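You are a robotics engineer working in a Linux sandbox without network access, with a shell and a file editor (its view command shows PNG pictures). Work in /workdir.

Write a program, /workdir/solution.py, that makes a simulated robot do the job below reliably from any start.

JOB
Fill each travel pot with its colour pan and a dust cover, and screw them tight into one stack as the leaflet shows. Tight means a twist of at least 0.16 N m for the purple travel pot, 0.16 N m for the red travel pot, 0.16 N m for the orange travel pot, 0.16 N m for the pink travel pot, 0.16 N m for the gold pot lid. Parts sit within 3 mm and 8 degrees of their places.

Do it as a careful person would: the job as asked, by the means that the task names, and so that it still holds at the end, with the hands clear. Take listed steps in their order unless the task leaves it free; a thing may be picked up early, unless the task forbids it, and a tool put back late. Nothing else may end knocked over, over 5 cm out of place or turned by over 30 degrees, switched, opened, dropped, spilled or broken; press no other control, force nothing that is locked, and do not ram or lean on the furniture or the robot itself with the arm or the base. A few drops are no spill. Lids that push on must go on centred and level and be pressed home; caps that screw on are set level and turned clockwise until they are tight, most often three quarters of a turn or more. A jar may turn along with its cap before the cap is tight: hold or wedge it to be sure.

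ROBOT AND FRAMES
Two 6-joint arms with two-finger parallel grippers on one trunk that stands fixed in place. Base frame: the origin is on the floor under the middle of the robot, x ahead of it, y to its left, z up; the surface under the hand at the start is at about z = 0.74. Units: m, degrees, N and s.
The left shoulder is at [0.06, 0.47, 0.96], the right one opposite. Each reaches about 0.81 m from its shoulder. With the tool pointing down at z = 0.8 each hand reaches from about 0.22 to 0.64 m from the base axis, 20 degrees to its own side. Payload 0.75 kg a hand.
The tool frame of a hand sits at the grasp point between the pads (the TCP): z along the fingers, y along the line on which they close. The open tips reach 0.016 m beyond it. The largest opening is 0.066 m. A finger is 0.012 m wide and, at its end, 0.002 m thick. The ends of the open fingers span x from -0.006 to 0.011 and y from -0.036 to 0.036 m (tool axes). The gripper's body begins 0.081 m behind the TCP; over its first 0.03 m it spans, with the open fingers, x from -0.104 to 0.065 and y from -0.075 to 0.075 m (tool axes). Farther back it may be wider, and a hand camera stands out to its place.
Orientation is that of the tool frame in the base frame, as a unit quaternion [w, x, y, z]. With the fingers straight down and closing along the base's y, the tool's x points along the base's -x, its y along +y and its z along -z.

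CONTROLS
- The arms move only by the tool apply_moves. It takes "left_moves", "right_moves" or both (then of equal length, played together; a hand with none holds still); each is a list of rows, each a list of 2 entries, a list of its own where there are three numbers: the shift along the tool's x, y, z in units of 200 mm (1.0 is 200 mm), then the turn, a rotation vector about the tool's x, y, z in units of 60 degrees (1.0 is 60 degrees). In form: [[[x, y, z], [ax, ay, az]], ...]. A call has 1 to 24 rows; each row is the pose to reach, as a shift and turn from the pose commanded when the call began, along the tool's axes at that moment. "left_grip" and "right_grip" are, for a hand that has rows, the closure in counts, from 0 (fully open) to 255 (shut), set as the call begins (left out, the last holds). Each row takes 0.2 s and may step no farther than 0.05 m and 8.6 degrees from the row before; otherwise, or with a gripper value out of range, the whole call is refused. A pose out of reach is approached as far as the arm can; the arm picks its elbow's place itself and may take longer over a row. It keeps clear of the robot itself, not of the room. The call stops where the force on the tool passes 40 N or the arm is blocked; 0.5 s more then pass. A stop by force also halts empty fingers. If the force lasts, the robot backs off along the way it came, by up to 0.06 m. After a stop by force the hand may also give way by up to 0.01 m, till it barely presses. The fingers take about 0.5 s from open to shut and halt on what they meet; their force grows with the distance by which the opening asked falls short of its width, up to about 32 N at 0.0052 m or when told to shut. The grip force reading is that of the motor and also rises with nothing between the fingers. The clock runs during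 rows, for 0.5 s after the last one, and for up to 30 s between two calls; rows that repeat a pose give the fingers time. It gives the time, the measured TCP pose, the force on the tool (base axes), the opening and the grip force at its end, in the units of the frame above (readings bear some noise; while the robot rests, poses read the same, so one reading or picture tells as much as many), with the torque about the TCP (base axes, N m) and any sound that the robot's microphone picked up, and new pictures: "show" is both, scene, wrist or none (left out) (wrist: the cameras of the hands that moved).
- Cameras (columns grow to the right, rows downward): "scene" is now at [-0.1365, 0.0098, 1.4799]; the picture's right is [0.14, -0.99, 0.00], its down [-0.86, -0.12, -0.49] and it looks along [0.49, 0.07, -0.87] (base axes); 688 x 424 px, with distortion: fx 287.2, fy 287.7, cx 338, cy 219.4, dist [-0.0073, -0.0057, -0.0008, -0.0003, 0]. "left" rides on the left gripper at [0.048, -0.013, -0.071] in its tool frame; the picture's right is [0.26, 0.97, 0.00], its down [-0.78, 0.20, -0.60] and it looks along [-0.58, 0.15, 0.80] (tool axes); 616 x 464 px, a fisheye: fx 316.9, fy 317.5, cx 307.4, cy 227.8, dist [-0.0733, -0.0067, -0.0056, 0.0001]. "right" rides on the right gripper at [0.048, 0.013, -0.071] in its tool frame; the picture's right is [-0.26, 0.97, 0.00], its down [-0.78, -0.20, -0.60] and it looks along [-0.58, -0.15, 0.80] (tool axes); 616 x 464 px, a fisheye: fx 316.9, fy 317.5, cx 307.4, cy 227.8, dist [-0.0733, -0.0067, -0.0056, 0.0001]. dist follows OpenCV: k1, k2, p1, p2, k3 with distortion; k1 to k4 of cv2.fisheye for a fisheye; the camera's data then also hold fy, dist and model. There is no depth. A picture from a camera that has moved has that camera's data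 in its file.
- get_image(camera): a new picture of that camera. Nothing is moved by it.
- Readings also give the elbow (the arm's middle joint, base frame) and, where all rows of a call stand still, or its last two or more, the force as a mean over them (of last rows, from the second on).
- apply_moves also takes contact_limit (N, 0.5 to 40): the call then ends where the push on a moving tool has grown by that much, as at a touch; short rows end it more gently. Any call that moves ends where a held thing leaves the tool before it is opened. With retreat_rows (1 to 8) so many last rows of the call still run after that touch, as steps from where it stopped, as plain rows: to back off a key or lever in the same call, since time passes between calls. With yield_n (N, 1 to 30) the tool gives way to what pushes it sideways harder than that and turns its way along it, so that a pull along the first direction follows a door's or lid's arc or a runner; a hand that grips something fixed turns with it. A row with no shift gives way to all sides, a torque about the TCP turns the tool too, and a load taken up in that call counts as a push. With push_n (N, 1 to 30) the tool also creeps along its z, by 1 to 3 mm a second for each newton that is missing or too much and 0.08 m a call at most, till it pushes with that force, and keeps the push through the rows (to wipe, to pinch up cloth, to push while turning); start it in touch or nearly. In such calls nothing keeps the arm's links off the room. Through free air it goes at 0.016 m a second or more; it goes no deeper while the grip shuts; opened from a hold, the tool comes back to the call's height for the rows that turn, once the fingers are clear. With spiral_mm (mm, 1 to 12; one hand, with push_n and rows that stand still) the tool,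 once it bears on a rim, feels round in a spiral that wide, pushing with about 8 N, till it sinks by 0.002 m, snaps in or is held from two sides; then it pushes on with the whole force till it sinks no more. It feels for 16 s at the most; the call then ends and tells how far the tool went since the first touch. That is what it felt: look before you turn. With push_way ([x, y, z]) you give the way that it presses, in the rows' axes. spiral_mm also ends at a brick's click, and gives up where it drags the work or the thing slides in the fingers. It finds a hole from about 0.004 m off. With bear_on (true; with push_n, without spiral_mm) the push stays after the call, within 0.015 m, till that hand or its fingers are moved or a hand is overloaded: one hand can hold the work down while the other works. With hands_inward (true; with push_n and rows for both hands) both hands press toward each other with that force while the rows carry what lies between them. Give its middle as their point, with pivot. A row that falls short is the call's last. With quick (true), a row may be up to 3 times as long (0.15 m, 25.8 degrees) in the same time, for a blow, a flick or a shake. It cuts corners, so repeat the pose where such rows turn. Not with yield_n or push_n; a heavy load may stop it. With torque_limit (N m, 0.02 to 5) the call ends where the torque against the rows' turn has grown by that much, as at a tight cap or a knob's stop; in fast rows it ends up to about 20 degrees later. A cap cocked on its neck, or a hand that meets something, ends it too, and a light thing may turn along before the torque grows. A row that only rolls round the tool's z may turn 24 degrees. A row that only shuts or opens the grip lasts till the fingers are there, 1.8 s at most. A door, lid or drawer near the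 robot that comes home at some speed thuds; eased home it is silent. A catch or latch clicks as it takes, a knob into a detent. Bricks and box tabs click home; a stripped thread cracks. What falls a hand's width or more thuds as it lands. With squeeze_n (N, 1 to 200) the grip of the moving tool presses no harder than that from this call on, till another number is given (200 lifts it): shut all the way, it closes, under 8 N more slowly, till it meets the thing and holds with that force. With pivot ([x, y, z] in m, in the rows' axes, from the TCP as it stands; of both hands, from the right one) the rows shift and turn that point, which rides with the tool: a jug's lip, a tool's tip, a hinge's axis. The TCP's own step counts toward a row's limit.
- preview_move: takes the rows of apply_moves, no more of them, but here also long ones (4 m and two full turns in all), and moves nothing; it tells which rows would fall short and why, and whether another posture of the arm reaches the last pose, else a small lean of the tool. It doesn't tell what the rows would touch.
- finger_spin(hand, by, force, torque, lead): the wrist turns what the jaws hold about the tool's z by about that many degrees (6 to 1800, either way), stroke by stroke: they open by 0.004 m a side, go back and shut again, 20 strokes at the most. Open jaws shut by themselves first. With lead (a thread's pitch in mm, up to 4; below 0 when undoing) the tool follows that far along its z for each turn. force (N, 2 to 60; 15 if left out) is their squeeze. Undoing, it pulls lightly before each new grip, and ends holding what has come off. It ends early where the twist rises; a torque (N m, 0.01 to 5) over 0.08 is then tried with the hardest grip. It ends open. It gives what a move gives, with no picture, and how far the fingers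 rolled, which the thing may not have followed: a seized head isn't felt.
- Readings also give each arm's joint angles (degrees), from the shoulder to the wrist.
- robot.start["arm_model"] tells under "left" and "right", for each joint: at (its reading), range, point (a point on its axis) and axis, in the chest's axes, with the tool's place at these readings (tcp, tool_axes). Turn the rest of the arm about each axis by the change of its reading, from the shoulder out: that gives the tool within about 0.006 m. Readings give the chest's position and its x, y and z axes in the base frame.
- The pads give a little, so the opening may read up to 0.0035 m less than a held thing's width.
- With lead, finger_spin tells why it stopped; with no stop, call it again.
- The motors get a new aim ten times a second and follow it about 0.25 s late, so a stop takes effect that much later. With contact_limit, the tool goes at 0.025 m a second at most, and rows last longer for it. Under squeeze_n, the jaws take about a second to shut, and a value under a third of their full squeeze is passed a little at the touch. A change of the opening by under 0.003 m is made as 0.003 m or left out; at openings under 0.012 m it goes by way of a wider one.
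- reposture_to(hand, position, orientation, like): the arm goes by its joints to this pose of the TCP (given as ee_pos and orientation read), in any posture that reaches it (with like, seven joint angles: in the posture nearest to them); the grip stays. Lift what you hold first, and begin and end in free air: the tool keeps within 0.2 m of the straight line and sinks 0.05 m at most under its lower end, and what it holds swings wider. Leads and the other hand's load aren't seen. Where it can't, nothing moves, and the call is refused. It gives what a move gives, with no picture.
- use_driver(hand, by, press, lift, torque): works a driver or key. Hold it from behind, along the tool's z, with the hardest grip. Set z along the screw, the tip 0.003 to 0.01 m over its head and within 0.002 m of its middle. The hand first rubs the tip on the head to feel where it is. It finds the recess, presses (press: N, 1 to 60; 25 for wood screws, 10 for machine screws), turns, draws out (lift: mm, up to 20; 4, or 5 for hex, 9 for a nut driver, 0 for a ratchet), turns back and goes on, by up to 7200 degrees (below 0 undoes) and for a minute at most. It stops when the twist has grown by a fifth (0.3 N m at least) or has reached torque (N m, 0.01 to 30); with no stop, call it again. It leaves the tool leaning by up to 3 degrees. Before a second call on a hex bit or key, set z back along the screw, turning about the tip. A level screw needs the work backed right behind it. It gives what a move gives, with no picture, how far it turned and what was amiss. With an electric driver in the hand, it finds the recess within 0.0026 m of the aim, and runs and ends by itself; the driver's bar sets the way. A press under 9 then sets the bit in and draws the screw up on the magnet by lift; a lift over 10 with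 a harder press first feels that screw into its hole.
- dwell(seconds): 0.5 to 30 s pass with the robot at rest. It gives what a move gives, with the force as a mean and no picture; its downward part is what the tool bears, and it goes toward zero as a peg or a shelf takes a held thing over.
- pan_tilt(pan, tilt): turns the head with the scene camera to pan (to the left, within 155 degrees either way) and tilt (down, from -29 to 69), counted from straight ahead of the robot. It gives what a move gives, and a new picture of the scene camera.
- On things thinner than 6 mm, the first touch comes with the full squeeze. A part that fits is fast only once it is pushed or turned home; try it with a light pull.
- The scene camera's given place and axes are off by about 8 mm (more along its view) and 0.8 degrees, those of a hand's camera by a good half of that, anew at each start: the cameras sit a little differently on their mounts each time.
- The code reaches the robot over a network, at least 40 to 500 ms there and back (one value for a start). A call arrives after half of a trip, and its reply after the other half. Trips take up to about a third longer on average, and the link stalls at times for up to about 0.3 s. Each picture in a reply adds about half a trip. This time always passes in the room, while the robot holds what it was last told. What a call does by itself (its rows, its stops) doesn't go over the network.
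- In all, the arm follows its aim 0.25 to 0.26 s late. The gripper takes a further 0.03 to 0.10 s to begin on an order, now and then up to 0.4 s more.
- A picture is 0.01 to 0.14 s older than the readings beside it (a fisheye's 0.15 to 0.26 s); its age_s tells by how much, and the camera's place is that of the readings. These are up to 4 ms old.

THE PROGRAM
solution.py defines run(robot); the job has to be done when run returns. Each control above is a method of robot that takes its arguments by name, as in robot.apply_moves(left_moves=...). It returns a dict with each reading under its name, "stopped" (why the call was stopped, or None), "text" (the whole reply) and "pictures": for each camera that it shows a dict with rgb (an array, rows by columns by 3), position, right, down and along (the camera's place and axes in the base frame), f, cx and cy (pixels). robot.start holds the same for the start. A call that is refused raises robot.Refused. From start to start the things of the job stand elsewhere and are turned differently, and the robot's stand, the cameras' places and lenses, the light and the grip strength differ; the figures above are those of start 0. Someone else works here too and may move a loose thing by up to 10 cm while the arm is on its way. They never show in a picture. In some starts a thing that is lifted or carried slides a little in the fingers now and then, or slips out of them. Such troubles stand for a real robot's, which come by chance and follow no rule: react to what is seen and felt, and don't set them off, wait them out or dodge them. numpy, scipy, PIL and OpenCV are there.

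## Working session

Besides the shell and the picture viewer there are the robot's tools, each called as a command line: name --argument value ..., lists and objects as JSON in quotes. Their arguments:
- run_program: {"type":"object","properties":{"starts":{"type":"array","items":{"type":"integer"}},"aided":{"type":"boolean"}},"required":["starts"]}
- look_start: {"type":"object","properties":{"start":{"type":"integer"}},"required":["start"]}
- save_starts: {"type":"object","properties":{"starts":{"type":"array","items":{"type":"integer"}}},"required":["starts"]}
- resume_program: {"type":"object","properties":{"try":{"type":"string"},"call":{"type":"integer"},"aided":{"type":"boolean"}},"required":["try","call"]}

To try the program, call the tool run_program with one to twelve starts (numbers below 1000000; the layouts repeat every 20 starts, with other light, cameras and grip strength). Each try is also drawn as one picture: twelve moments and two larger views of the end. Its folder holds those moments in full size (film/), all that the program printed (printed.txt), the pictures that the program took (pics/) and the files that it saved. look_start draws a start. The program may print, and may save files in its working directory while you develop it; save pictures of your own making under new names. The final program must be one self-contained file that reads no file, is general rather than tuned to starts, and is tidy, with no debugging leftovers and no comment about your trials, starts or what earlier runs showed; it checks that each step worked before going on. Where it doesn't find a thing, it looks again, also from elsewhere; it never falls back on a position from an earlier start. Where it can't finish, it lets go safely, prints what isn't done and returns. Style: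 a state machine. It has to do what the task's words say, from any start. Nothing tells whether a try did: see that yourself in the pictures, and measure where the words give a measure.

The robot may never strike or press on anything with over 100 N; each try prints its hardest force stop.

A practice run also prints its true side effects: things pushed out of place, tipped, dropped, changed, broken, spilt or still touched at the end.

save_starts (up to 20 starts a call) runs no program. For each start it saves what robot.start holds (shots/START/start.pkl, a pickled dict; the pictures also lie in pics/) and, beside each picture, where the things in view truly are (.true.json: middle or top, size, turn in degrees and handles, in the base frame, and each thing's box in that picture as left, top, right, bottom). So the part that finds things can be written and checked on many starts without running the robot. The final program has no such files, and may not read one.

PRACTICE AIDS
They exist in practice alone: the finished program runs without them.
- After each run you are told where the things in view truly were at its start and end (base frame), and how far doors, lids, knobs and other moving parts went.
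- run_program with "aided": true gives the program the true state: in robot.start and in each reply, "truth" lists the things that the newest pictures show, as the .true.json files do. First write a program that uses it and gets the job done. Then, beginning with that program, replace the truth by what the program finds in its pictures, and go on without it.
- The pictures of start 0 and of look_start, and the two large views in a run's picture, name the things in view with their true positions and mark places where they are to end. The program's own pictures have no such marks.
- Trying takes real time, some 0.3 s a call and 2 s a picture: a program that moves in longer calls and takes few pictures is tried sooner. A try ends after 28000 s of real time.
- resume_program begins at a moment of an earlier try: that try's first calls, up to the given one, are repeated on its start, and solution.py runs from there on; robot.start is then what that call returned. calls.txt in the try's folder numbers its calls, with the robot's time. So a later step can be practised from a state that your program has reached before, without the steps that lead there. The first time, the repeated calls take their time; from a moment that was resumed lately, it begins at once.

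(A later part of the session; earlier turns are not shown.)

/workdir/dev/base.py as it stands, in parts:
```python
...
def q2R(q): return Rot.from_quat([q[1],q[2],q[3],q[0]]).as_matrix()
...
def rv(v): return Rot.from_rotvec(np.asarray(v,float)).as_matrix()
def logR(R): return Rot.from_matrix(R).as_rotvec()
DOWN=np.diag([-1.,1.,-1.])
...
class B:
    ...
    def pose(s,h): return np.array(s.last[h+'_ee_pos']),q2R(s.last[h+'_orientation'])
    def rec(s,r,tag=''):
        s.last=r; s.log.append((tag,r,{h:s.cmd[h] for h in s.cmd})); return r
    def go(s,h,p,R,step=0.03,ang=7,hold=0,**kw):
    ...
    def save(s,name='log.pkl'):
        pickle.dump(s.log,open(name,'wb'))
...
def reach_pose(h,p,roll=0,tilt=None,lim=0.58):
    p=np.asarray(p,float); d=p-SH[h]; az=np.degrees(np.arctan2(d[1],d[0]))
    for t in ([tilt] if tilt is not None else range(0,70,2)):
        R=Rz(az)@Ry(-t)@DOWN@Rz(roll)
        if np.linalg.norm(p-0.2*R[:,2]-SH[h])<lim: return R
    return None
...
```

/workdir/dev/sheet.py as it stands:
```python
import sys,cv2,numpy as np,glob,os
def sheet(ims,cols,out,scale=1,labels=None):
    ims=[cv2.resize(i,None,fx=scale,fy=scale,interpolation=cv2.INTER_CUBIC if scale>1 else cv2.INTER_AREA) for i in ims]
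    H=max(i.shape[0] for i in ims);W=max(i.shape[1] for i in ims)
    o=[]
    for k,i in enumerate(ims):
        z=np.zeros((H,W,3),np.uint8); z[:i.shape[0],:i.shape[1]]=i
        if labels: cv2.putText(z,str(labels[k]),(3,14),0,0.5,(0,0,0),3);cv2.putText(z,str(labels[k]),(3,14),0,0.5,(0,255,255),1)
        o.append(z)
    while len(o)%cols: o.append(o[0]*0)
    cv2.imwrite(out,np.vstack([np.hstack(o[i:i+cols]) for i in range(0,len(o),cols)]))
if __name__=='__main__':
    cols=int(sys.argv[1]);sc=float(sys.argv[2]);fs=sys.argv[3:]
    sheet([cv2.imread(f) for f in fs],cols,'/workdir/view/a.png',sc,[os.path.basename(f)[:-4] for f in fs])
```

View /workdir/view/a.png

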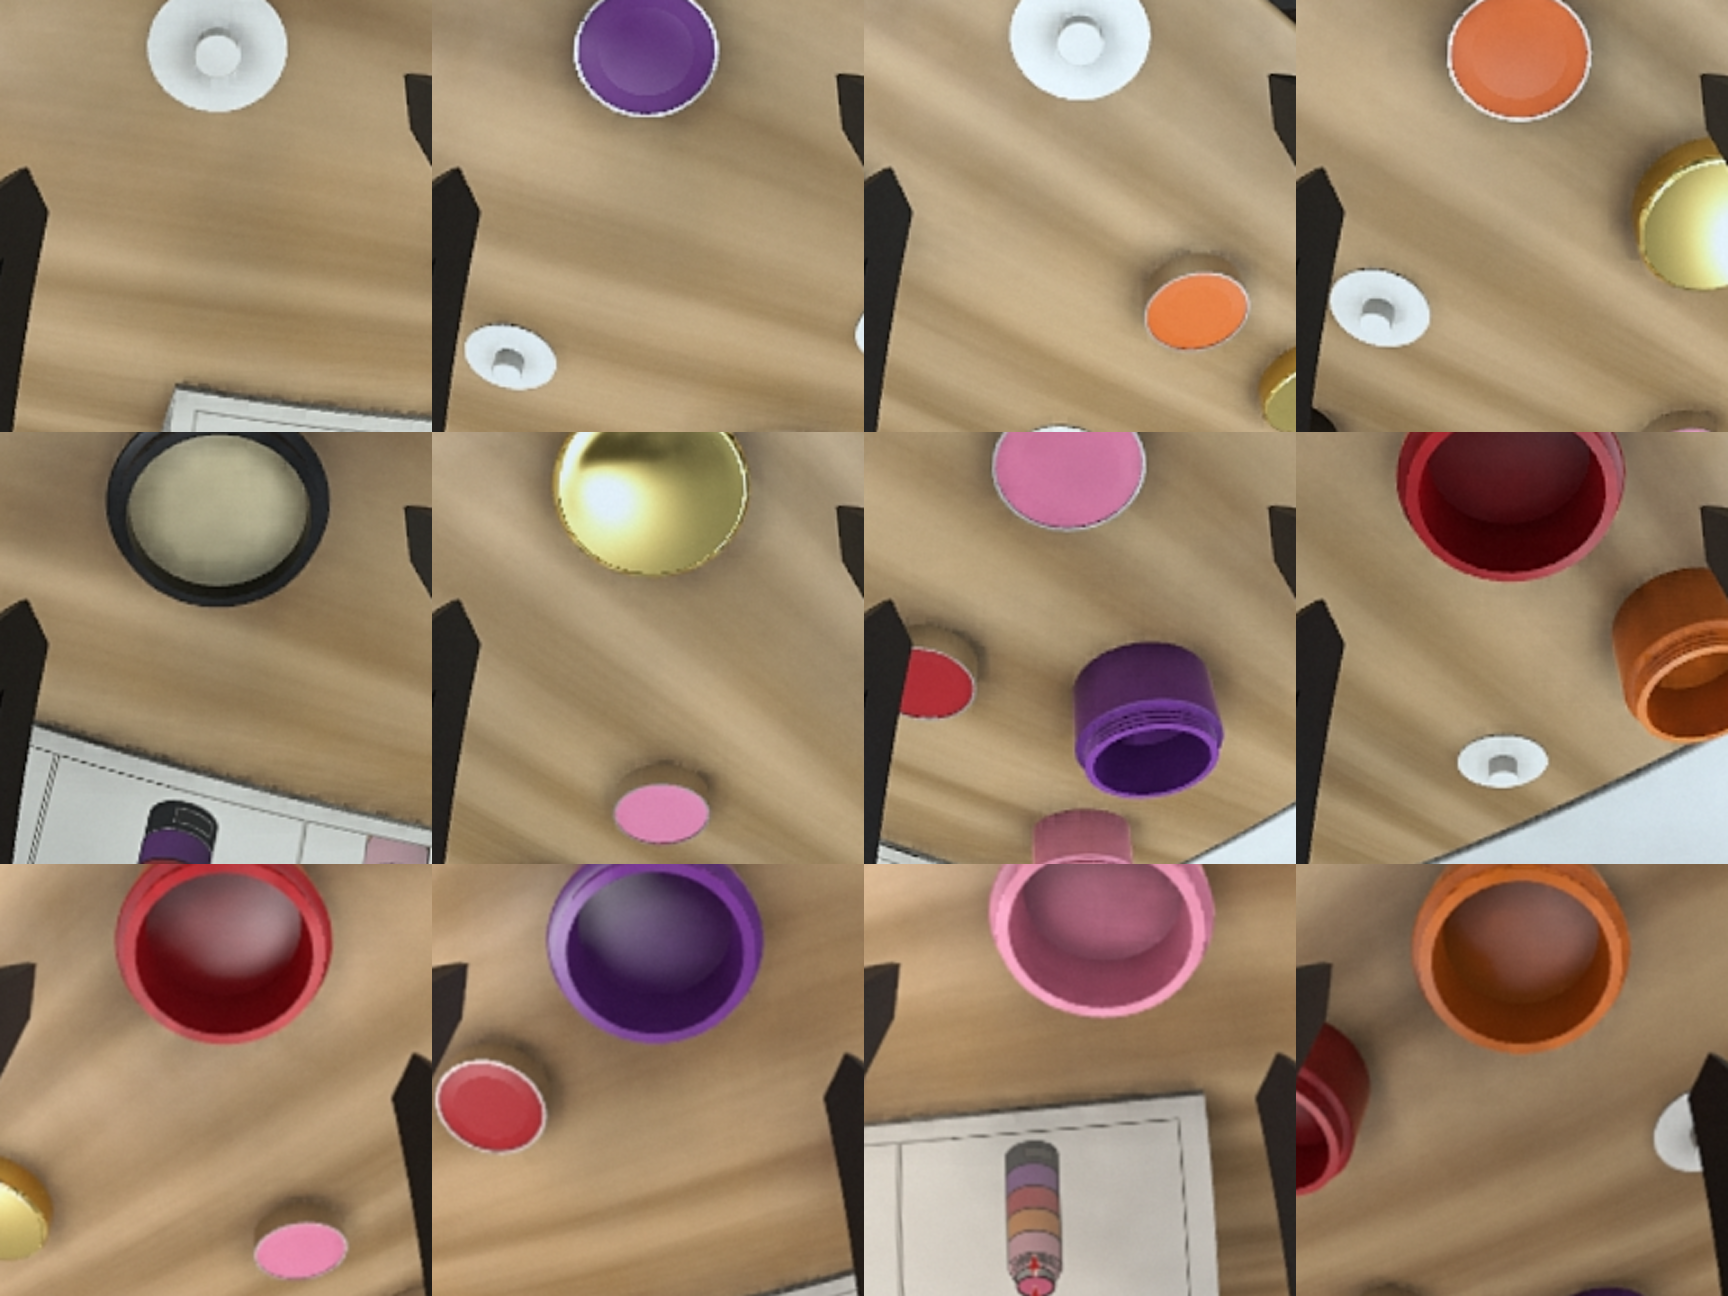

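```bash
cd /workdir; cat > dev/cam.py <<'E'
import numpy as np, cv2
from base import *
class Cam:
    def __init__(s,p):
        s.rgb=p['rgb']; s.p=np.array(p['position'],float)
        u,_,vt=np.linalg.svd(np.array([p['right'],p['down'],p['along']]).T); s.R=u@vt
        s.f=np.array([p['f'],p['fy']]); s.c=np.array([p['cx'],p['cy']]); s.k=np.array(p['dist']); s.fish=p['model']=='fisheye'
    def pc(s,c):
        k=s.k
        if s.fish:
            r=np.hypot(c[...,0],c[...,1])+1e-12;t=np.arctan2(r,c[...,2]);t2=t*t
            g=t*(1+t2*(k[0]+t2*(k[1]+t2*(k[2]+t2*k[3]))))/r
            return c[...,:2]*g[...,None]*s.f+s.c
        x=c[...,0]/c[...,2];y=c[...,1]/c[...,2];r2=x*x+y*y;g=1+r2*(k[0]+r2*(k[1]+r2*k[4]))
        return np.stack([x*g+2*k[2]*x*y+k[3]*(r2+2*x*x),y*g+k[2]*(r2+2*y*y)+2*k[3]*x*y],-1)*s.f+s.c
    def proj(s,P,p=None,R=None):
        return s.pc((P-(s.p if p is None else p))@(s.R if R is None else R))
    def rayc(s,uv):
        m=(np.asarray(uv,float)-s.c)/s.f;k=s.k
        if s.fish:
            td=np.linalg.norm(m,axis=-1)+1e-12;t=td.copy()
            for _ in range(12):
                t2=t*t;t=td/(1+t2*(k[0]+t2*(k[1]+t2*(k[2]+t2*k[3]))))
            return np.concatenate([m*(np.sin(t)/td)[...,None],np.cos(t)[...,None]],-1)
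        x=m.copy()
        for _ in range(6):
            x=x+(uv-s.pc(np.concatenate([x,np.ones_like(x[...,:1])],-1)))/s.f
        d=np.concatenate([x,np.ones_like(x[...,:1])],-1); return d/np.linalg.norm(d,axis=-1,keepdims=True)
def circ(c,r,n=72):
    a=np.linspace(0,2*np.pi,n,endpoint=False)
    return np.asarray(c)+r*np.stack([np.cos(a),np.sin(a),0*a],-1)
def draw(im,uv,col,sc=1,closed=True):
    cv2.polylines(im,[np.round(((uv+0.5)*sc-0.5)*16).astype(np.int32)],closed,col,1,cv2.LINE_AA,4)
E
python3 - <<'E'
import pickle,sys,numpy as np
sys.path.insert(0,'dev')
from sheet import sheet
from cam import *
L=pickle.load(open('runs/004_start0/log.pkl','rb'))
import json
T=json.load(open('shots/0/pics/000_scene.true.json'))['things']
ims=[]
for tag,r,c in L:
    for k,p in r.get('pictures',{}).items():
        if k!='scene':
            C=Cam(p); im=p['rgb'][:,:,::-1].copy()
            for t in T:
                z=t['foot_top_z'][1] if 'cover' not in t['name'] else 0.741
                draw(im,C.proj(circ([*t['centre'][:2],z],t['size'][0]/2)),(0,255,0))
            ims.append(im)
sheet([ims[i] for i in (0,7,12,22,27,34)],3,'view/a.png',1)
E
```

```text
(no output)
```

View /workdir/view/a.png

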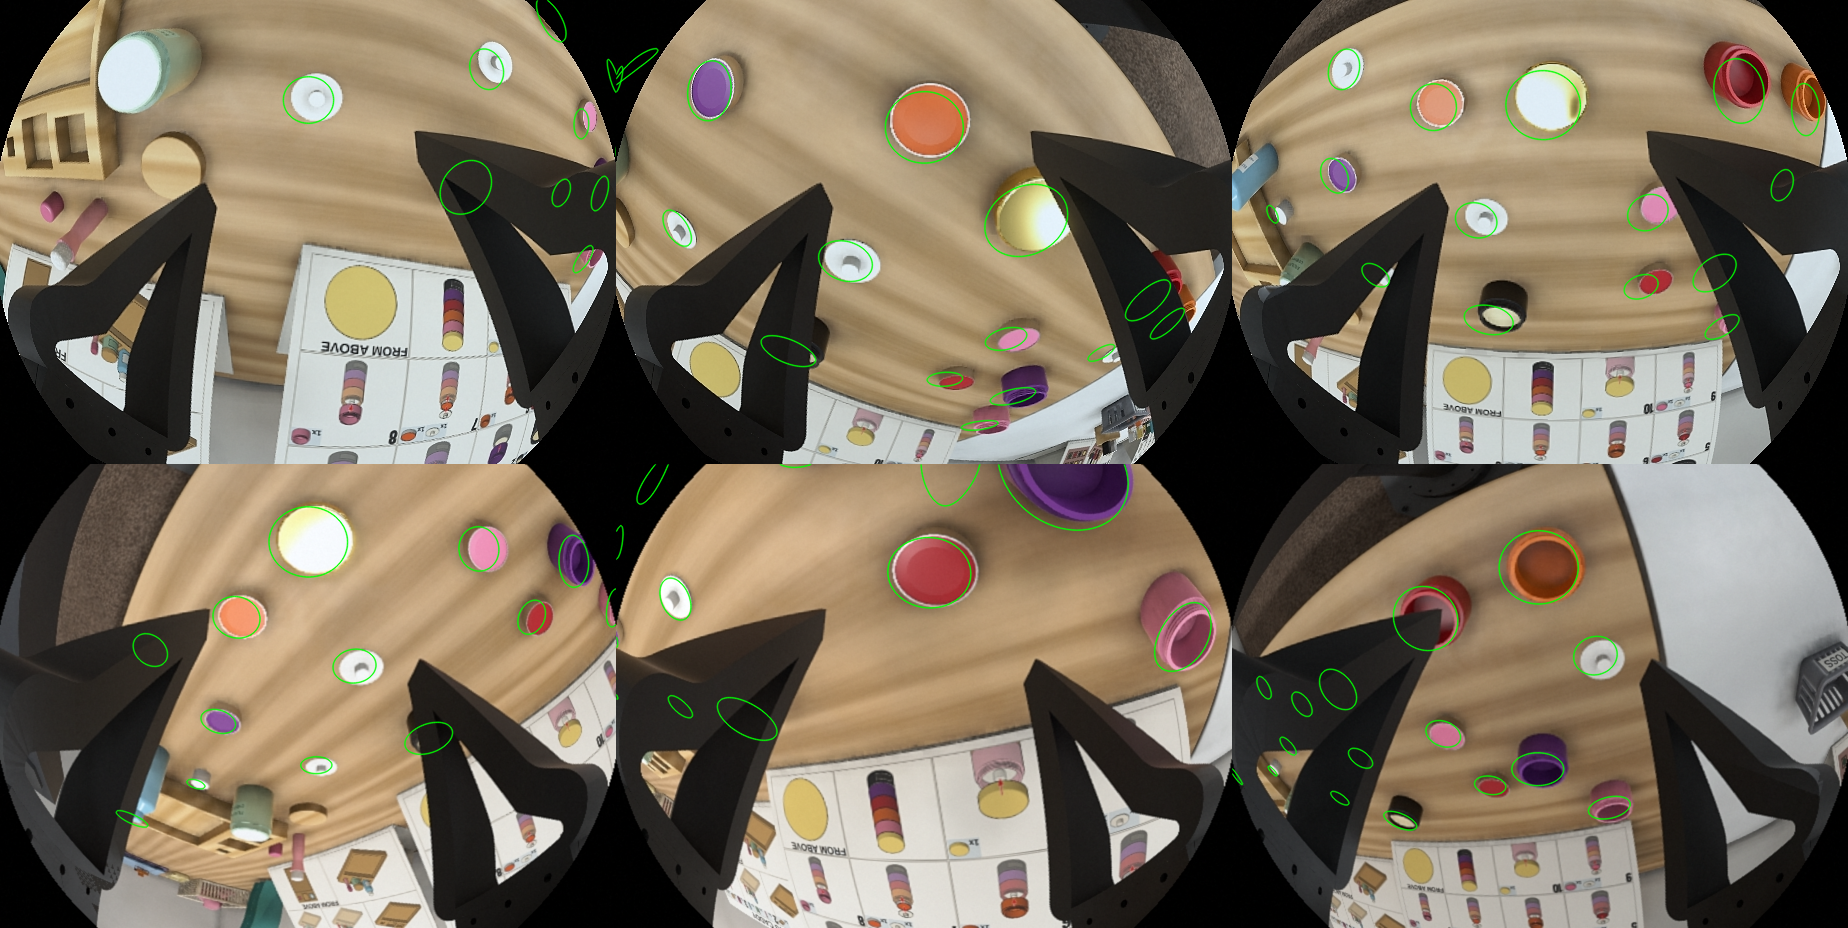

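```bash
cd /workdir; python3 - <<'E'
import pickle,sys,numpy as np
sys.path.insert(0,'dev')
from sheet import sheet
from cam import *
ims=[]
for s in range(20):
    st=pickle.load(open(f'shots/{s}/start.pkl','rb'))
    for h in ('right',):
        p=st['pictures'][h];C=Cam(p)
        R=q2R(st[h+'_orientation']);t=np.array(st[h+'_ee_pos'])
        print(s,h,R.T@(C.p-t),np.degrees(logR(R.T@C.R)),C.f,C.c,C.k)
        if s<8:
            im=cv2.resize(p['rgb'][:,:,::-1],None,fx=3,fy=3,interpolation=cv2.INTER_CUBIC)
            for y in (-1,1):
                P=np.array([[-0.006,y*0.033,0.016],[0.006,y*0.033,0.016],[0.006,y*0.033,0],[-0.006,y*0.033,0]])@R.T+t
                draw(im,C.proj(P),(0,255,0),3)
            ims.append(im[100*3:250*3,170*3:470*3])
sheet(ims,2,'view/a.png',0.9)
E
```

```text
0 right [ 0.0478  0.0125 -0.0708] [-25.5517 -33.2973 100.8068] [316.9 317.5] [307.4 227.8] [-0.0733 -0.0067 -0.0056  0.0001]
1 right [ 0.0481  0.0127 -0.0712] [-25.6912 -33.4099 100.7335] [316.9 317.5] [307.4 227.8] [-0.0733 -0.0067 -0.0056  0.0001]
2 right [ 0.0481  0.0126 -0.0711] [-25.6253 -33.367  100.7504] [316.9 317.5] [307.4 227.8] [-0.0733 -0.0067 -0.0056  0.0001]
3 right [ 0.048   0.0127 -0.0709] [-25.6119 -33.3515 100.8106] [316.9 317.5] [307.4 227.8] [-0.0733 -0.0067 -0.0056  0.0001]
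4 right [ 0.0482  0.0133 -0.0712] [-25.5469 -33.3682 100.827 ] [316.9 317.5] [307.4 227.8] [-0.0733 -0.0067 -0.0056  0.0001]
5 right [ 0.0479  0.0125 -0.0711] [-25.5227 -33.3321 100.6449] [316.9 317.5] [307.4 227.8] [-0.0733 -0.0067 -0.0056  0.0001]
6 right [ 0.048   0.0132 -0.071 ] [-25.6451 -33.263  100.794 ] [316.9 317.5] [307.4 227.8] [-0.0733 -0.0067 -0.0056  0.0001]
7 right [ 0.048   0.0132 -0.0712] [-25.5681 -33.3452 100.7051] [316.9 317.5] [307.4 227.8] [-0.0733 -0.0067 -0.0056  0.0001]
8 right [ 0.0479  0.0126 -0.0712] [-25.6908 -33.3889 100.7851] [316.9 317.5] [307.4 227.8] [-0.0733 -0.0067 -0.0056  0.0001]
9 right [ 0.0483  0.0124 -0.0711] [-25.6408 -33.4861 100.7351] [316.9 317.5] [307.4 227.8] [-0.0733 -0.0067 -0.0056  0.0001]
10 right [ 0.048   0.0126 -0.071 ] [-25.6389 -33.342  100.9132] [316.9 317.5] [307.4 227.8] [-0.0733 -0.0067 -0.0056  0.0001]
11 right [ 0.0482  0.0125 -0.071 ] [-25.6185 -33.3    100.8351] [316.9 317.5] [307.4 227.8] [-0.0733 -0.0067 -0.0056  0.0001]
12 right [ 0.0483  0.0127 -0.071 ] [-25.5469 -33.3073 100.785 ] [316.9 317.5] [307.4 227.8] [-0.0733 -0.0067 -0.0056  0.0001]
13 right [ 0.0479  0.0127 -0.071 ] [-25.7573 -33.3631 100.7791] [316.9 317.5] [307.4 227.8] [-0.0733 -0.0067 -0.0056  0.0001]
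14 right [ 0.0478  0.0125 -0.0711] [-25.7264 -33.4738 100.6944] [316.9 317.5] [307.4 227.8] [-0.0733 -0.0067 -0.0056  0.0001]
15 right [ 0.0479  0.0128 -0.071 ] [-25.6366 -33.4278 100.7475] [316.9 317.5] [307.4 227.8] [-0.0733 -0.0067 -0.0056  0.0001]
16 right [ 0.0476  0.0128 -0.0715] [-25.506  -33.304  100.8419] [316.9 317.5] [307.4 227.8] [-0.0733 -0.0067 -0.0056  0.0001]
17 right [ 0.0481  0.0128 -0.0708] [-25.636  -33.483  100.7971] [316.9 317.5] [307.4 227.8] [-0.0733 -0.0067 -0.0056  0.0001]
18 right [ 0.0486  0.0127 -0.0708] [-25.6292 -33.2605 100.737 ] [316.9 317.5] [307.4 227.8] [-0.0733 -0.0067 -0.0056  0.0001]
19 right [ 0.0476  0.0127 -0.0708] [-25.6461 -33.3475 100.77  ] [316.9 317.5] [307.4 227.8] [-0.0733 -0.0067 -0.0056  0.0001]
```

View /workdir/view/a.png

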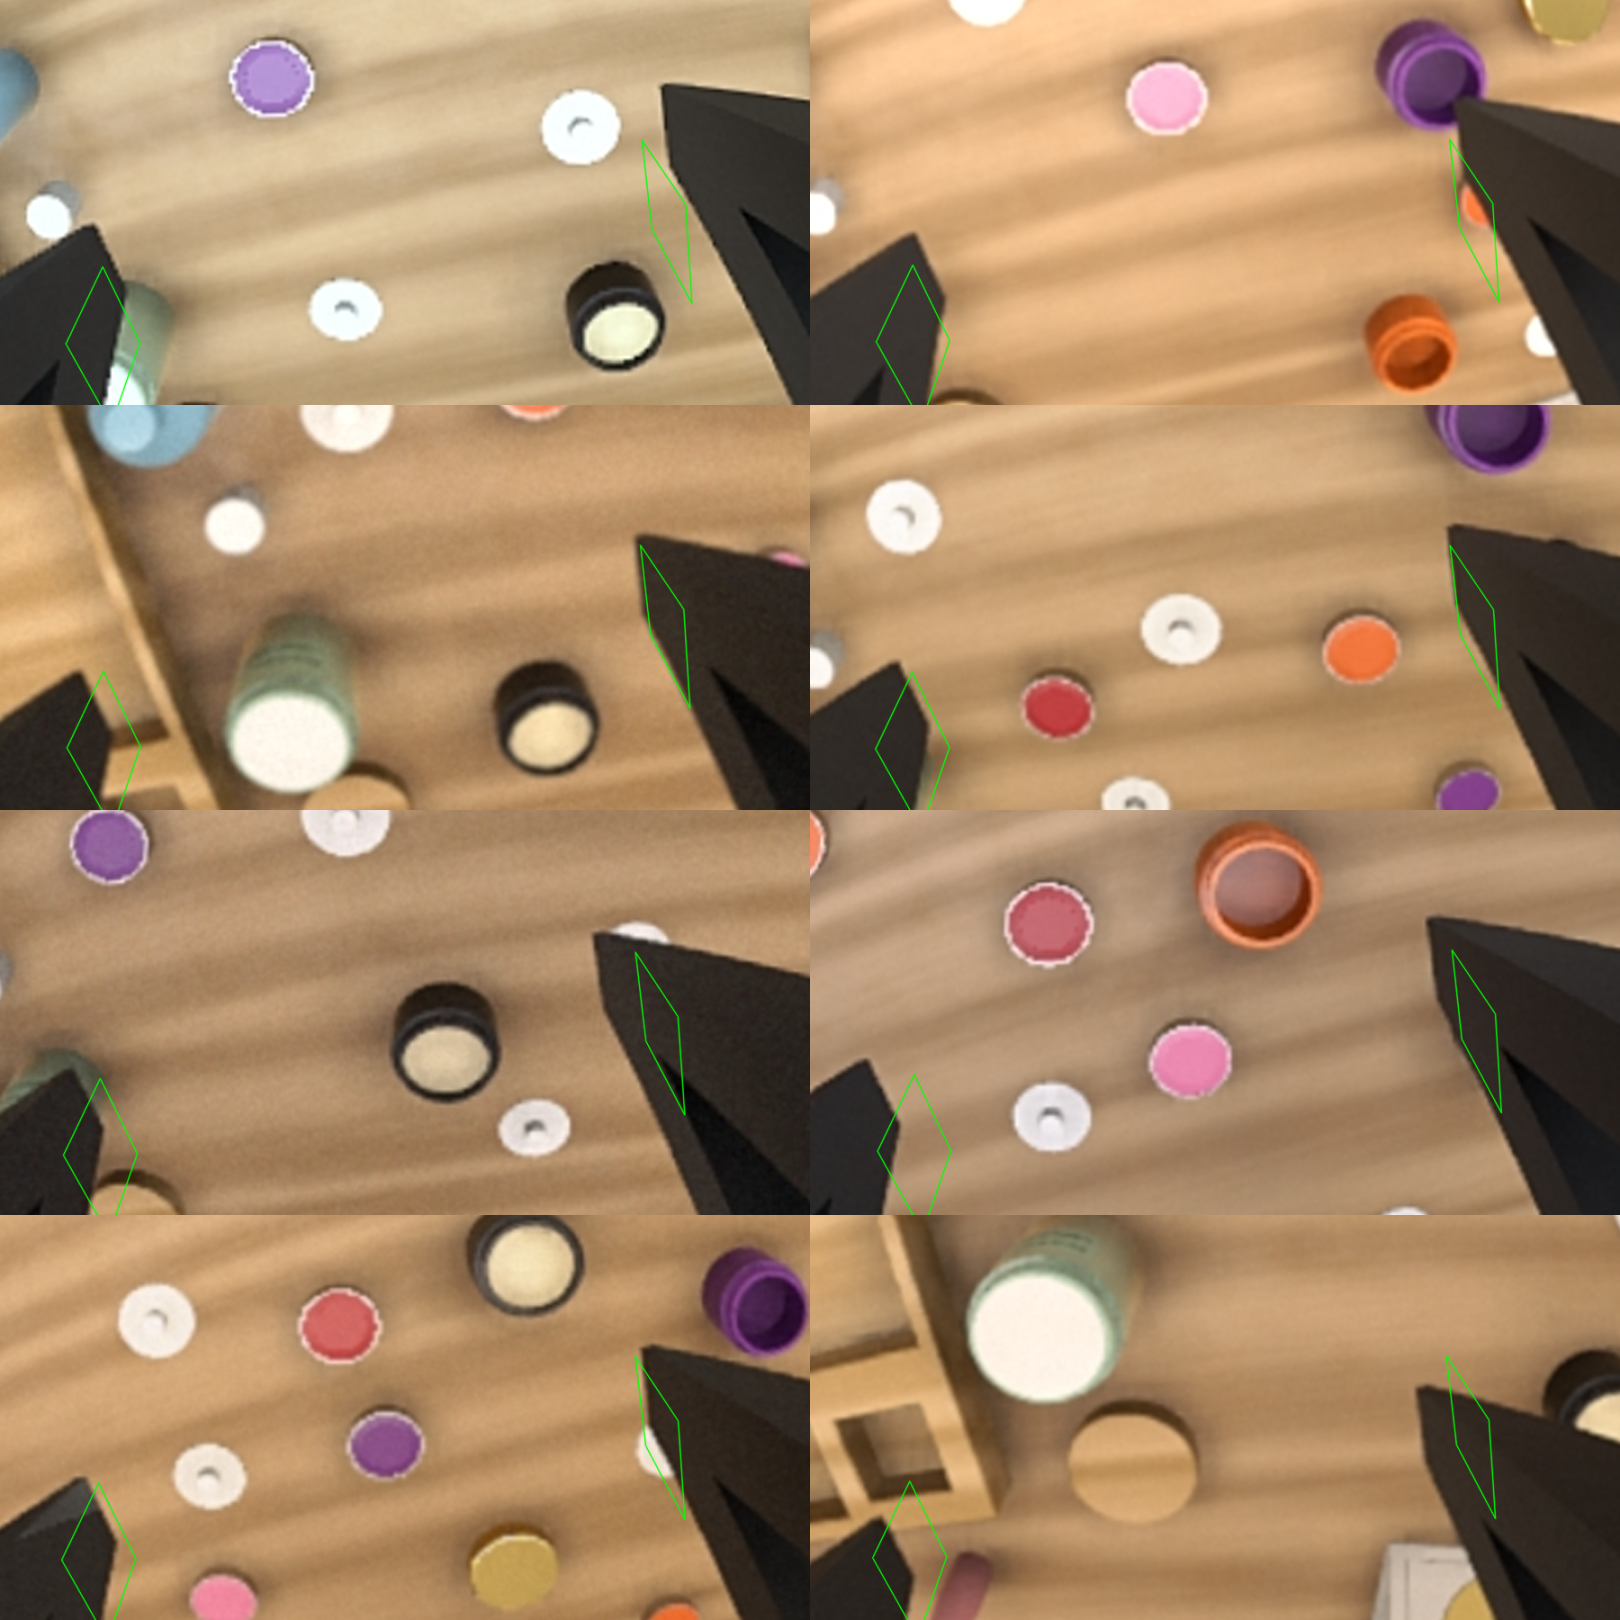

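```bash
cd /workdir; python3 - <<'E'
import pickle,sys,numpy as np,json
sys.path.insert(0,'dev')
from sheet import sheet
from cam import *
cands=[]
for s in (0,5):
  L=pickle.load(open(f'runs/004_start{s}/log.pkl','rb'))
  T=json.load(open(f'shots/{s}/pics/000_scene.true.json'))['things']
  for tag,r,c in L:
    for k,p in r.get('pictures',{}).items():
        if k!='scene':
            C=Cam(p)
            for t in T:
                c=np.array(t['centre']);d=c-C.p;D=np.linalg.norm(d);uv=C.proj(c)
                el=np.degrees(np.arcsin(-d[2]/D))
                if 215<uv[0]<400 and 50<uv[1]<400 and D<0.24 and el<62 and 'bottle' not in t['name']:
                    w=int(0.036/D*317)
                    im=cv2.getRectSubPix(p['rgb'][:,:,::-1].copy(),(2*w,2*w),tuple(uv))[::-1,::-1]
                    cands.append((t['name'],D,el,cv2.resize(im,(420,420),interpolation=cv2.INTER_CUBIC)))
cands.sort(key=lambda c:c[1])
sel=[];cnt={}
for c in cands:
    k=c[0].split()[-1]; cnt[k]=cnt.get(k,0)+1
    if cnt[k]<={'pot':7,'pan':2,'lid':2,'cover':1}[k]: sel.append(c)
sheet([c[3] for c in sel],4,'view/a.png',1,[f'{c[0]} {c[1]:.3f} {c[2]:.0f}' for c in sel])
E
```

```text
(no output)
```

View /workdir/view/a.png

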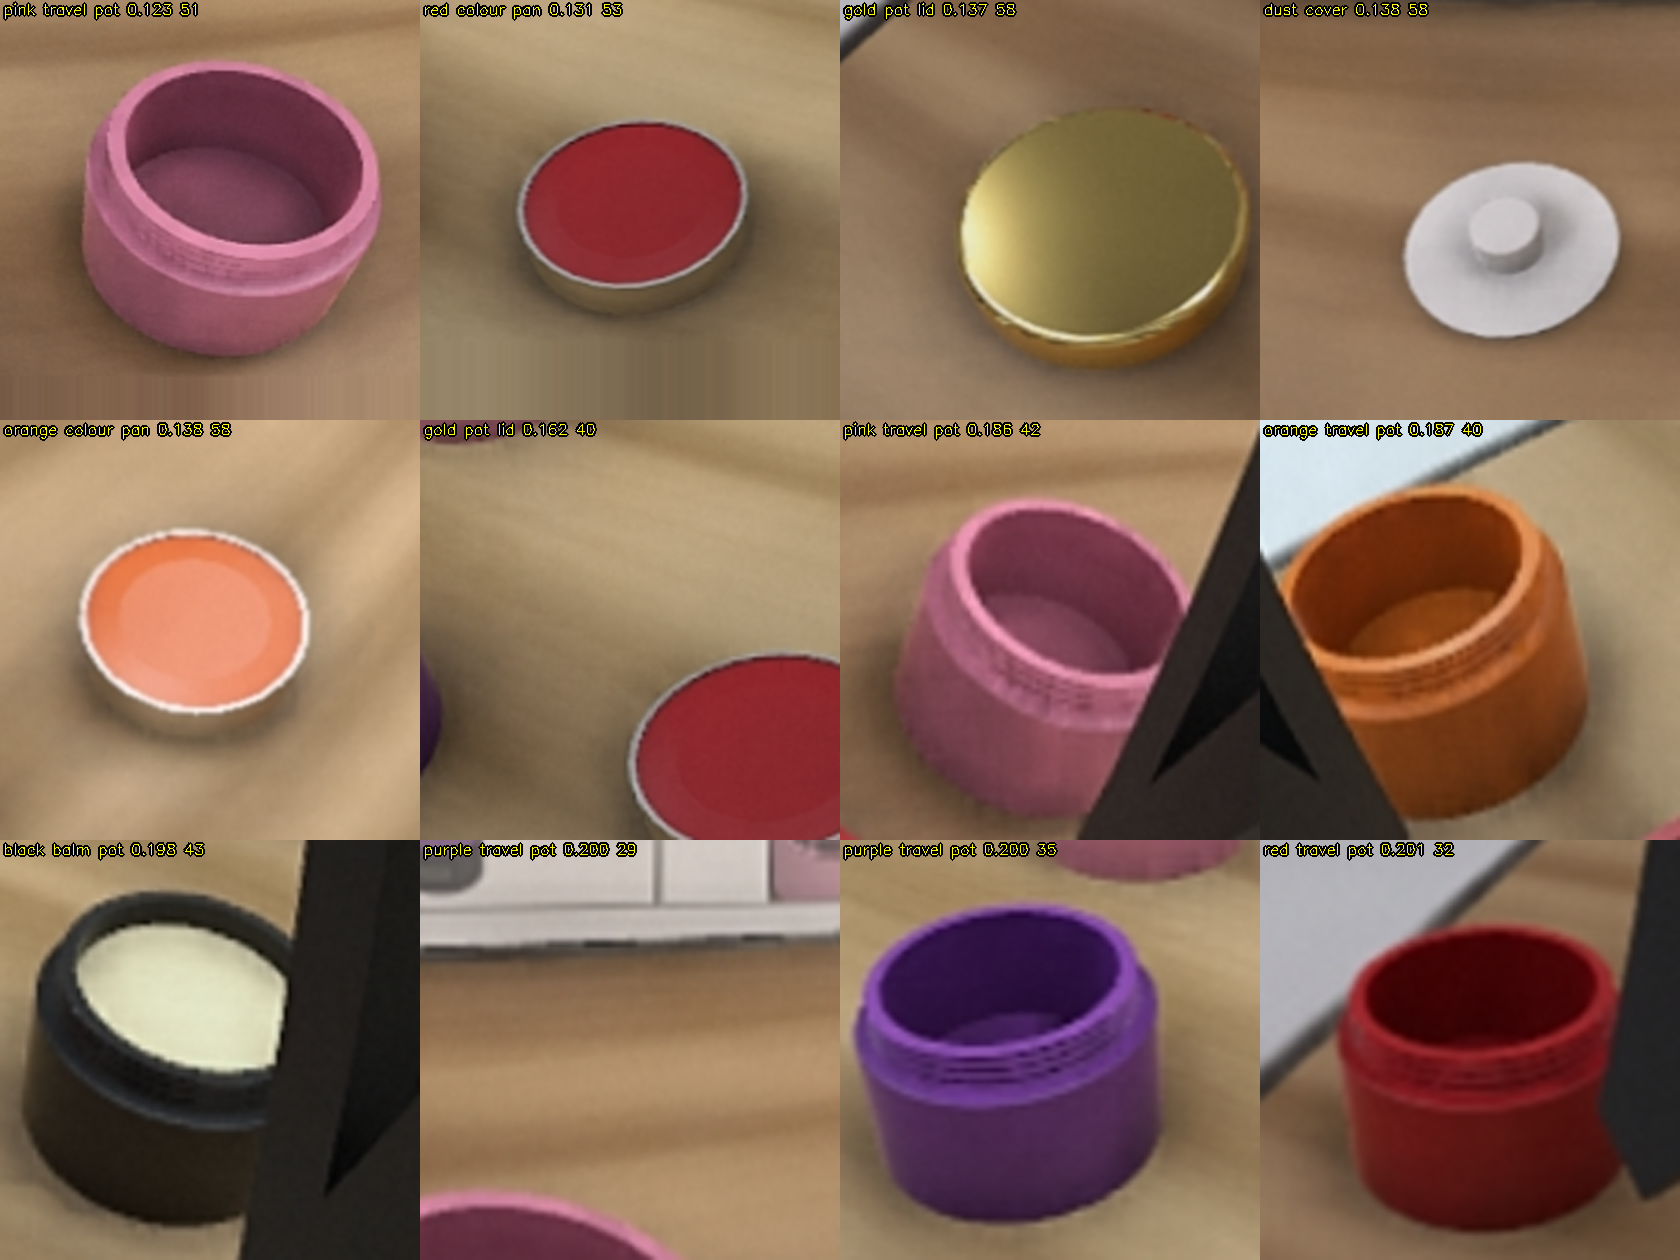

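```bash
cd /workdir; cat >> dev/base.py <<'E'
def find(r,name):
    for t in r.get('truth') or []:
        if name in t['name']: return t
def brief(b,h,tag='',names=()):
    r=b.last; pm,Rm=b.pose(h)
    s=f"[{r['clock']}] {tag} p {pm} e {(pm-b.cmd[h][0])*1000} de {np.round(np.degrees(logR(Rm@b.cmd[h][1].T)),1)} F {r[h+'_wrist_force']} M {r[h+'_moment']} w {r[h+'_gripper_width']} gf {r[h+'_finger_force']} q7 {r[h+'_joint angles'][6]}"
    for n in names:
        t=find(r,n)
        if t: s+=f"\n      {n}: {t['centre']} yaw {t['yaw']} tilt {t['tilt']} z {t['foot_top_z']}"
    extra=[l for l in r['text'].split('\n') if not l.startswith(('left_','right_','clock','chest','head','left joints','right joints'))]
    print(s, extra if extra else '', r['stopped'] or '')
def servo(b,h,p,R,n=4,tol=0.0007,**kw):
    b.go(h,p,R,hold=1,**kw)
    for i in range(n):
        pm,Rm=b.pose(h); e=np.asarray(p)-pm
        if np.linalg.norm(e)<tol: break
        b.go(h,b.cmd[h][0]+e*0.8,rv(0.7*logR(R@Rm.T))@b.cmd[h][1],hold=1)
def snap(b,cam):
    r=b.r.get_image(camera=cam); 
    if 'clock' not in r:
        r={**b.last,**r}
    return b.rec(r,'snap')
E
cat > dev/e3.py <<'E'
def run(robot):
    b=B(robot); h='right'; N=('purple travel','black balm')
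    b.go('left',[0.25,0.40,1.02],DOWN)
    P=np.array(find(robot.start,'purple travel')['centre']); K=np.array(find(robot.start,'black balm')['centre'])
    R=reach_pose(h,[*P[:2],0.8],0,0)
    servo(b,h,[*P[:2],0.82],R); brief(b,h,'above')
    r=robot.get_image(camera='right'); print(r.keys()); print(r['text'])
    servo(b,h,[*P[:2],0.765],R); snap(b,h); brief(b,h,'down',N)
    b.go(h,*b.cmd[h],hold=3,right_grip=255,show='wrist'); brief(b,h,'grip',N)
    servo(b,h,[*P[:2],0.82],R); snap(b,h); brief(b,h,'lift',N)
    g=np.array([*K[:2],0.812])
    for i in range(4):
        servo(b,h,g,R); snap(b,h); brief(b,h,'over',N)
        e=K-np.array(find(b.last,'purple travel')['centre']); e[2]=0
        if np.abs(e).max()<0.0006: break
        g=b.pose(h)[0]+e; g[2]=0.803
    for i in range(10):
        b.go(h,b.cmd[h][0]-[0,0,0.004],b.cmd[h][1],hold=2,show='wrist'); brief(b,h,'lower',N)
        if b.last[h+'_wrist_force'][2]>9: break
    b.save()
E
cat dev/base.py dev/e3.py > solution.py
```

```text
(no output)
```

run_program --starts '[1]' --aided true

```text
start 1: the program ran to its end; ended at 52 s after 50 calls; force stops 0; side effects: stack purple is still touched; picture: runs/005_start1/film.png
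truly, at the start (base frame, m): black balm pot middle [0.333, -0.113, 0.756], turned 122.0 degrees; purple colour pan middle [0.607, 0.036, 0.745], turned -15.0 degrees; dust cover middle [0.66, -0.095, 0.745], turned 35.0 degrees; red colour pan middle [0.345, 0.083, 0.745], turned -162.0 degrees; dust cover middle [0.568, -0.051, 0.745], turned -90.0 degrees; orange colour pan middle [0.552, -0.131, 0.745], turned -5.0 degrees; dust cover middle [0.376, -0.342, 0.745], turned -83.0 degrees; pink colour pan middle [0.454, -0.28, 0.745], turned 142.0 degrees; dust cover middle [0.344, -0.257, 0.745], turned 16.0 degrees; purple travel pot middle [0.475, -0.154, 0.756], turned -106.0 degrees; red travel pot middle [0.359, 0.001, 0.756], turned 175.0 degrees; orange travel pot middle [0.63, -0.19, 0.756], turned -85.0 degrees; pink travel pot middle [0.447, 0.068, 0.756], turned 173.0 degrees; gold pot lid middle [0.449, -0.073, 0.746], turned -124.0 degrees; micellar water bottle middle [0.378, -0.47, 0.791], turned -90.0 degrees; white bottle cap middle [0.448, -0.47, 0.749], turned -90.0 degrees
truly, at the end (base frame, m): black balm pot middle [0.335, -0.11, 0.756], turned 122.0 degrees; purple colour pan middle [0.607, 0.036, 0.745], turned -15.0 degrees; dust cover middle [0.66, -0.095, 0.745], turned 35.0 degrees; red colour pan middle [0.345, 0.083, 0.745], turned -162.0 degrees; dust cover middle [0.568, -0.051, 0.745], turned -90.0 degrees; dust cover middle [0.376, -0.342, 0.745], turned -83.0 degrees; pink colour pan middle [0.454, -0.28, 0.745], turned 142.0 degrees; dust cover middle [0.344, -0.257, 0.745], turned 16.0 degrees; purple travel pot middle [0.335, -0.11, 0.785], turned -106.0 degrees; red travel pot middle [0.359, 0.001, 0.756], turned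 175.0 degrees; orange travel pot middle [0.63, -0.19, 0.756], turned -85.0 degrees; pink travel pot middle [0.447, 0.068, 0.756], turned 173.0 degrees; gold pot lid middle [0.449, -0.073, 0.746], turned -124.0 degrees; micellar water bottle middle [0.378, -0.47, 0.791], turned -90.0 degrees; pink lip cream middle [0.513, 0.505, 0.773], turned -98.0 degrees; white bottle cap middle [0.448, -0.47, 0.749], turned -90.0 degrees
m: [0.333, -0.113, 0.756] yaw 122.0 tilt 0 z [0.74, 0.771] ['taken'] 
[39.0] over p [ 0.3356 -0.1141  0.8038] e [1.86 2.76 2.88] de [ 0.1 -0.4  0.3] F [1.7, 2.0, 1.1] M [0.07, -0.13, 0.03] w 0.0488 gf 24.1 q7 14.3
      purple travel: [0.334, -0.11, 0.797] yaw -106.0 tilt 1 z [0.781, 0.813]
      black balm: [0.333, -0.113, 0.756] yaw 122.0 tilt 0 z [0.74, 0.771] ['taken'] 
[44.2] over p [ 0.3334 -0.1192  0.8005] e [ 0.16 -2.42 -5.06] de [-0.8  0.1 -0.1] F [1.5, 0.2, -4.3] M [0.21, -0.24, 0.04] w 0.0488 gf 24.7 q7 14.8
      purple travel: [0.331, -0.115, 0.794] yaw -106.0 tilt 0 z [0.778, 0.81]
      black balm: [0.333, -0.113, 0.756] yaw 122.0 tilt 0 z [0.74, 0.771] ['taken'] 
[45.6] lower p [ 0.3337 -0.1187  0.8007] e [ 0.46 -1.92 -0.86] de [-0.6 -0.  -0.1] F [2.3, 2.2, 0.0] M [-0.25, 0.1, 0.02] w 0.0488 gf 23.6 q7 14.8
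      purple travel: [0.332, -0.114, 0.794] yaw -106.0 tilt 1 z [0.778, 0.81]
      black balm: [0.333, -0.113, 0.756] yaw 122.0 tilt 0 z [0.74, 0.771]  
[46.9] lower p [ 0.3347 -0.1169  0.8007] e [ 1.46 -0.12  3.14] de [-0.3 -0.3 -0.2] F [-0.1, -0.2, 2.4] M [-0.22, 0.06, 0.03] w 0.0488 gf 24.2 q7 14.8
      purple travel: [0.333, -0.113, 0.794] yaw -106.0 tilt 1 z [0.778, 0.81]
      black balm: [0.333, -0.113, 0.756] yaw 122.0 tilt 0 z [0.74, 0.771]  
[48.1] lower p [ 0.3355 -0.1162  0.7986] e [2.26 0.58 5.04] de [-0.1 -0.5 -0.2] F [1.0, -0.2, 3.1] M [-0.24, 0.1, 0.05] w 0.0488 gf 24.3 q7 14.8
      purple travel: [0.333, -0.112, 0.792] yaw -106.0 tilt 1 z [0.775, 0.808]
      black balm: [0.333, -0.113, 0.756] yaw 122.0 tilt 0 z [0.74, 0.771]  
[49.4] lower p [ 0.3358 -0.1159  0.7943] e [2.56 0.88 4.74] de [-0.1 -0.5 -0. ] F [-0.3, 0.5, 4.1] M [-0.23, 0.13, 0.03] w 0.0488 gf 24.1 q7 14.8
      purple travel: [0.334, -0.111, 0.788] yaw -106.0 tilt 1 z [0.771, 0.804]
      black balm: [0.333, -0.113, 0.756] yaw 122.0 tilt 0 z [0.74, 0.772]  
[50.7] lower p [ 0.3361 -0.1155  0.7923] e [2.86 1.28 6.74] de [ 0.1 -0.5 -0. ] F [-1.1, -1.2, 7.6] M [-0.35, 0.16, 0.01] w 0.0488 gf 24.1 q7 14.8
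      purple travel: [0.334, -0.111, 0.786] yaw -106.0 tilt 1 z [0.769, 0.802]
      black balm: [0.334, -0.111, 0.756] yaw 122.0 tilt 1 z [0.74, 0.772]  
[52.0] lower p [ 0.3371 -0.1143  0.7921] e [ 3.86  2.48 10.54] de [ 0.5 -0.7 -0.2] F [-1.0, -1.9, 13.8] M [-0.5, 0.03, -0.04] w 0.0488 gf 24.4 q7 14.8
      purple travel: [0.335, -0.11, 0.785] yaw -106.0 tilt 1 z [0.769, 0.802]
      black balm: [0.335, -0.11, 0.756] yaw 122.0 tilt 1 z [0.74, 0.772]
```

```bash
cd /workdir; d=$(ls -d runs/*/ | tail -1); cat $d/printed.txt; tail -3 $d/calls.txt
```

```text
[9.9] above p [ 0.4739 -0.1532  0.8173] e [-0.14  1.76 -2.3 ] de [-0.   0.2  0.2] F [3.1, 2.0, -1.0] M [0.13, -0.05, -0.04] w 0.066 gf 0.1 q7 -0.2  
dict_keys(['stopped', 'text', 'taken', 'truth', 'pictures'])
taken
[15.4] down p [ 0.4737 -0.1555  0.7624] e [-0.5  0.5 -3.4] de [-0.2  0.4  0.2] F [6.5, 4.7, -1.1] M [-0.23, 0.19, 0.04] w 0.066 gf 0.0 q7 -0.2
      purple travel: [0.475, -0.154, 0.756] yaw -106.0 tilt 0 z [0.74, 0.771]
      black balm: [0.333, -0.113, 0.756] yaw 122.0 tilt 0 z [0.74, 0.771] ['taken'] 
[17.2] grip p [ 0.4736 -0.1555  0.7624] e [-0.6  0.5 -3.4] de [-0.2  0.4  0.1] F [5.9, 4.6, -0.4] M [-0.2, 0.16, 0.02] w 0.0488 gf 23.9 q7 0.0
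      purple travel: [0.473, -0.152, 0.756] yaw -106.0 tilt 0 z [0.74, 0.772]
      black balm: [0.333, -0.113, 0.756] yaw 122.0 tilt 0 z [0.74, 0.771]  
[22.5] lift p [ 0.4755 -0.1541  0.8204] e [ -0.14  -1.62 -11.04] de [-1.   0.8 -0.1] F [11.6, 10.0, -3.6] M [-0.17, 0.19, -0.02] w 0.0488 gf 24.1 q7 0.0
      purple travel: [0.475, -0.151, 0.814] yaw -106.0 tilt 1 z [0.798, 0.83]
      black balm: [0.333, -0.113, 0.756] yaw 122.0 tilt 0 z [0.74, 0.771] ['taken'] 
[28.5] over p [ 0.3327 -0.1142  0.8117] e [ 0.82 -4.08 -9.1 ] de [-1.1  0.3  0.4] F [3.3, 4.9, -5.2] M [0.11, -0.17, 0.04] w 0.0488 gf 24.1 q7 15.2
      purple travel: [0.331, -0.11, 0.805] yaw -106.0 tilt 1 z [0.789, 0.821]
      black balm: [0.333, -0.113, 0.756] yaw 122.0 tilt 0 z [0.74, 0.771] ['taken'] 
[33.7] over p [ 0.3349 -0.1197  0.802 ] e [ 2.28 -1.62  2.6 ] de [ 0.1 -0.5  0. ] F [-3.4, -5.0, 1.3] M [0.23, -0.21, 0.04] w 0.0488 gf 23.9 q7 14.4
      purple travel: [0.332, -0.116, 0.795] yaw -106.0 tilt 0 z [0.779, 0.811]
      black balm: [0.333, -0.113, 0.756] yaw 122.0 tilt 0 z [0.74, 0.771] ['taken'] 
[39.0] over p [ 0.3356 -0.1141  0.8038] e [1.86 2.76 2.88] de [ 0.1 -0.4  0.3] F [1.7, 2.0, 1.1] M [0.07, -0.13, 0.03] w 0.0488 gf 24.1 q7 14.3
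      purple travel: [0.334, -0.11, 0.797] yaw -106.0 tilt 1 z [0.781, 0.813]
      black balm: [0.333, -0.113, 0.756] yaw 122.0 tilt 0 z [0.74, 0.771] ['taken'] 
[44.2] over p [ 0.3334 -0.1192  0.8005] e [ 0.16 -2.42 -5.06] de [-0.8  0.1 -0.1] F [1.5, 0.2, -4.3] M [0.21, -0.24, 0.04] w 0.0488 gf 24.7 q7 14.8
      purple travel: [0.331, -0.115, 0.794] yaw -106.0 tilt 0 z [0.778, 0.81]
      black balm: [0.333, -0.113, 0.756] yaw 122.0 tilt 0 z [0.74, 0.771] ['taken'] 
[45.6] lower p [ 0.3337 -0.1187  0.8007] e [ 0.46 -1.92 -0.86] de [-0.6 -0.  -0.1] F [2.3, 2.2, 0.0] M [-0.25, 0.1, 0.02] w 0.0488 gf 23.6 q7 14.8
      purple travel: [0.332, -0.114, 0.794] yaw -106.0 tilt 1 z [0.778, 0.81]
      black balm: [0.333, -0.113, 0.756] yaw 122.0 tilt 0 z [0.74, 0.771]  
[46.9] lower p [ 0.3347 -0.1169  0.8007] e [ 1.46 -0.12  3.14] de [-0.3 -0.3 -0.2] F [-0.1, -0.2, 2.4] M [-0.22, 0.06, 0.03] w 0.0488 gf 24.2 q7 14.8
      purple travel: [0.333, -0.113, 0.794] yaw -106.0 tilt 1 z [0.778, 0.81]
      black balm: [0.333, -0.113, 0.756] yaw 122.0 tilt 0 z [0.74, 0.771]  
[48.1] lower p [ 0.3355 -0.1162  0.7986] e [2.26 0.58 5.04] de [-0.1 -0.5 -0.2] F [1.0, -0.2, 3.1] M [-0.24, 0.1, 0.05] w 0.0488 gf 24.3 q7 14.8
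      purple travel: [0.333, -0.112, 0.792] yaw -106.0 tilt 1 z [0.775, 0.808]
      black balm: [0.333, -0.113, 0.756] yaw 122.0 tilt 0 z [0.74, 0.771]  
[49.4] lower p [ 0.3358 -0.1159  0.7943] e [2.56 0.88 4.74] de [-0.1 -0.5 -0. ] F [-0.3, 0.5, 4.1] M [-0.23, 0.13, 0.03] w 0.0488 gf 24.1 q7 14.8
      purple travel: [0.334, -0.111, 0.788] yaw -106.0 tilt 1 z [0.771, 0.804]
      black balm: [0.333, -0.113, 0.756] yaw 122.0 tilt 0 z [0.74, 0.772]  
[50.7] lower p [ 0.3361 -0.1155  0.7923] e [2.86 1.28 6.74] de [ 0.1 -0.5 -0. ] F [-1.1, -1.2, 7.6] M [-0.35, 0.16, 0.01] w 0.0488 gf 24.1 q7 14.8
      purple travel: [0.334, -0.111, 0.786] yaw -106.0 tilt 1 z [0.769, 0.802]
      black balm: [0.334, -0.111, 0.756] yaw 122.0 tilt 1 z [0.74, 0.772]  
[52.0] lower p [ 0.3371 -0.1143  0.7921] e [ 3.86  2.48 10.54] de [ 0.5 -0.7 -0.2] F [-1.0, -1.9, 13.8] M [-0.5, 0.03, -0.04] w 0.0488 gf 24.4 q7 14.8
      purple travel: [0.335, -0.11, 0.785] yaw -106.0 tilt 1 z [0.769, 0.802]
      black balm: [0.335, -0.11, 0.756] yaw 122.0 tilt 1 z [0.74, 0.772]  
48 49.4 s apply_moves
49 50.7 s apply_moves
50 52.0 s apply_moves
```

```bash
cd /workdir; cat > dev/e4.py <<'E'
def run(robot):
    b=B(robot); h='right'; N=('purple travel','black balm')
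    def turn(deg,n,**kw):
        rows=[[[0,0,0],[0,0,deg*(i+1)/n/60]] for i in range(n)]
        r=robot.apply_moves(right_moves=rows,**kw); b.rec(r); b.cmd[h]=b.pose(h); return r
    for k in range(3):
        for i in range(3 if k==0 else 7):
            turn(45,6,push_n=15,show='wrist'); brief(b,h,'turn',N)
        if k==2: break
        turn(0,3,right_grip=0); brief(b,h,'open')
        turn(-160,10); turn(-155,10);brief(b,h,'back')
        turn(0,4,right_grip=255,show='wrist'); brief(b,h,'shut',N)
    b.save()
E
cat dev/base.py dev/e4.py > solution.py
```

```text
(no output)
```

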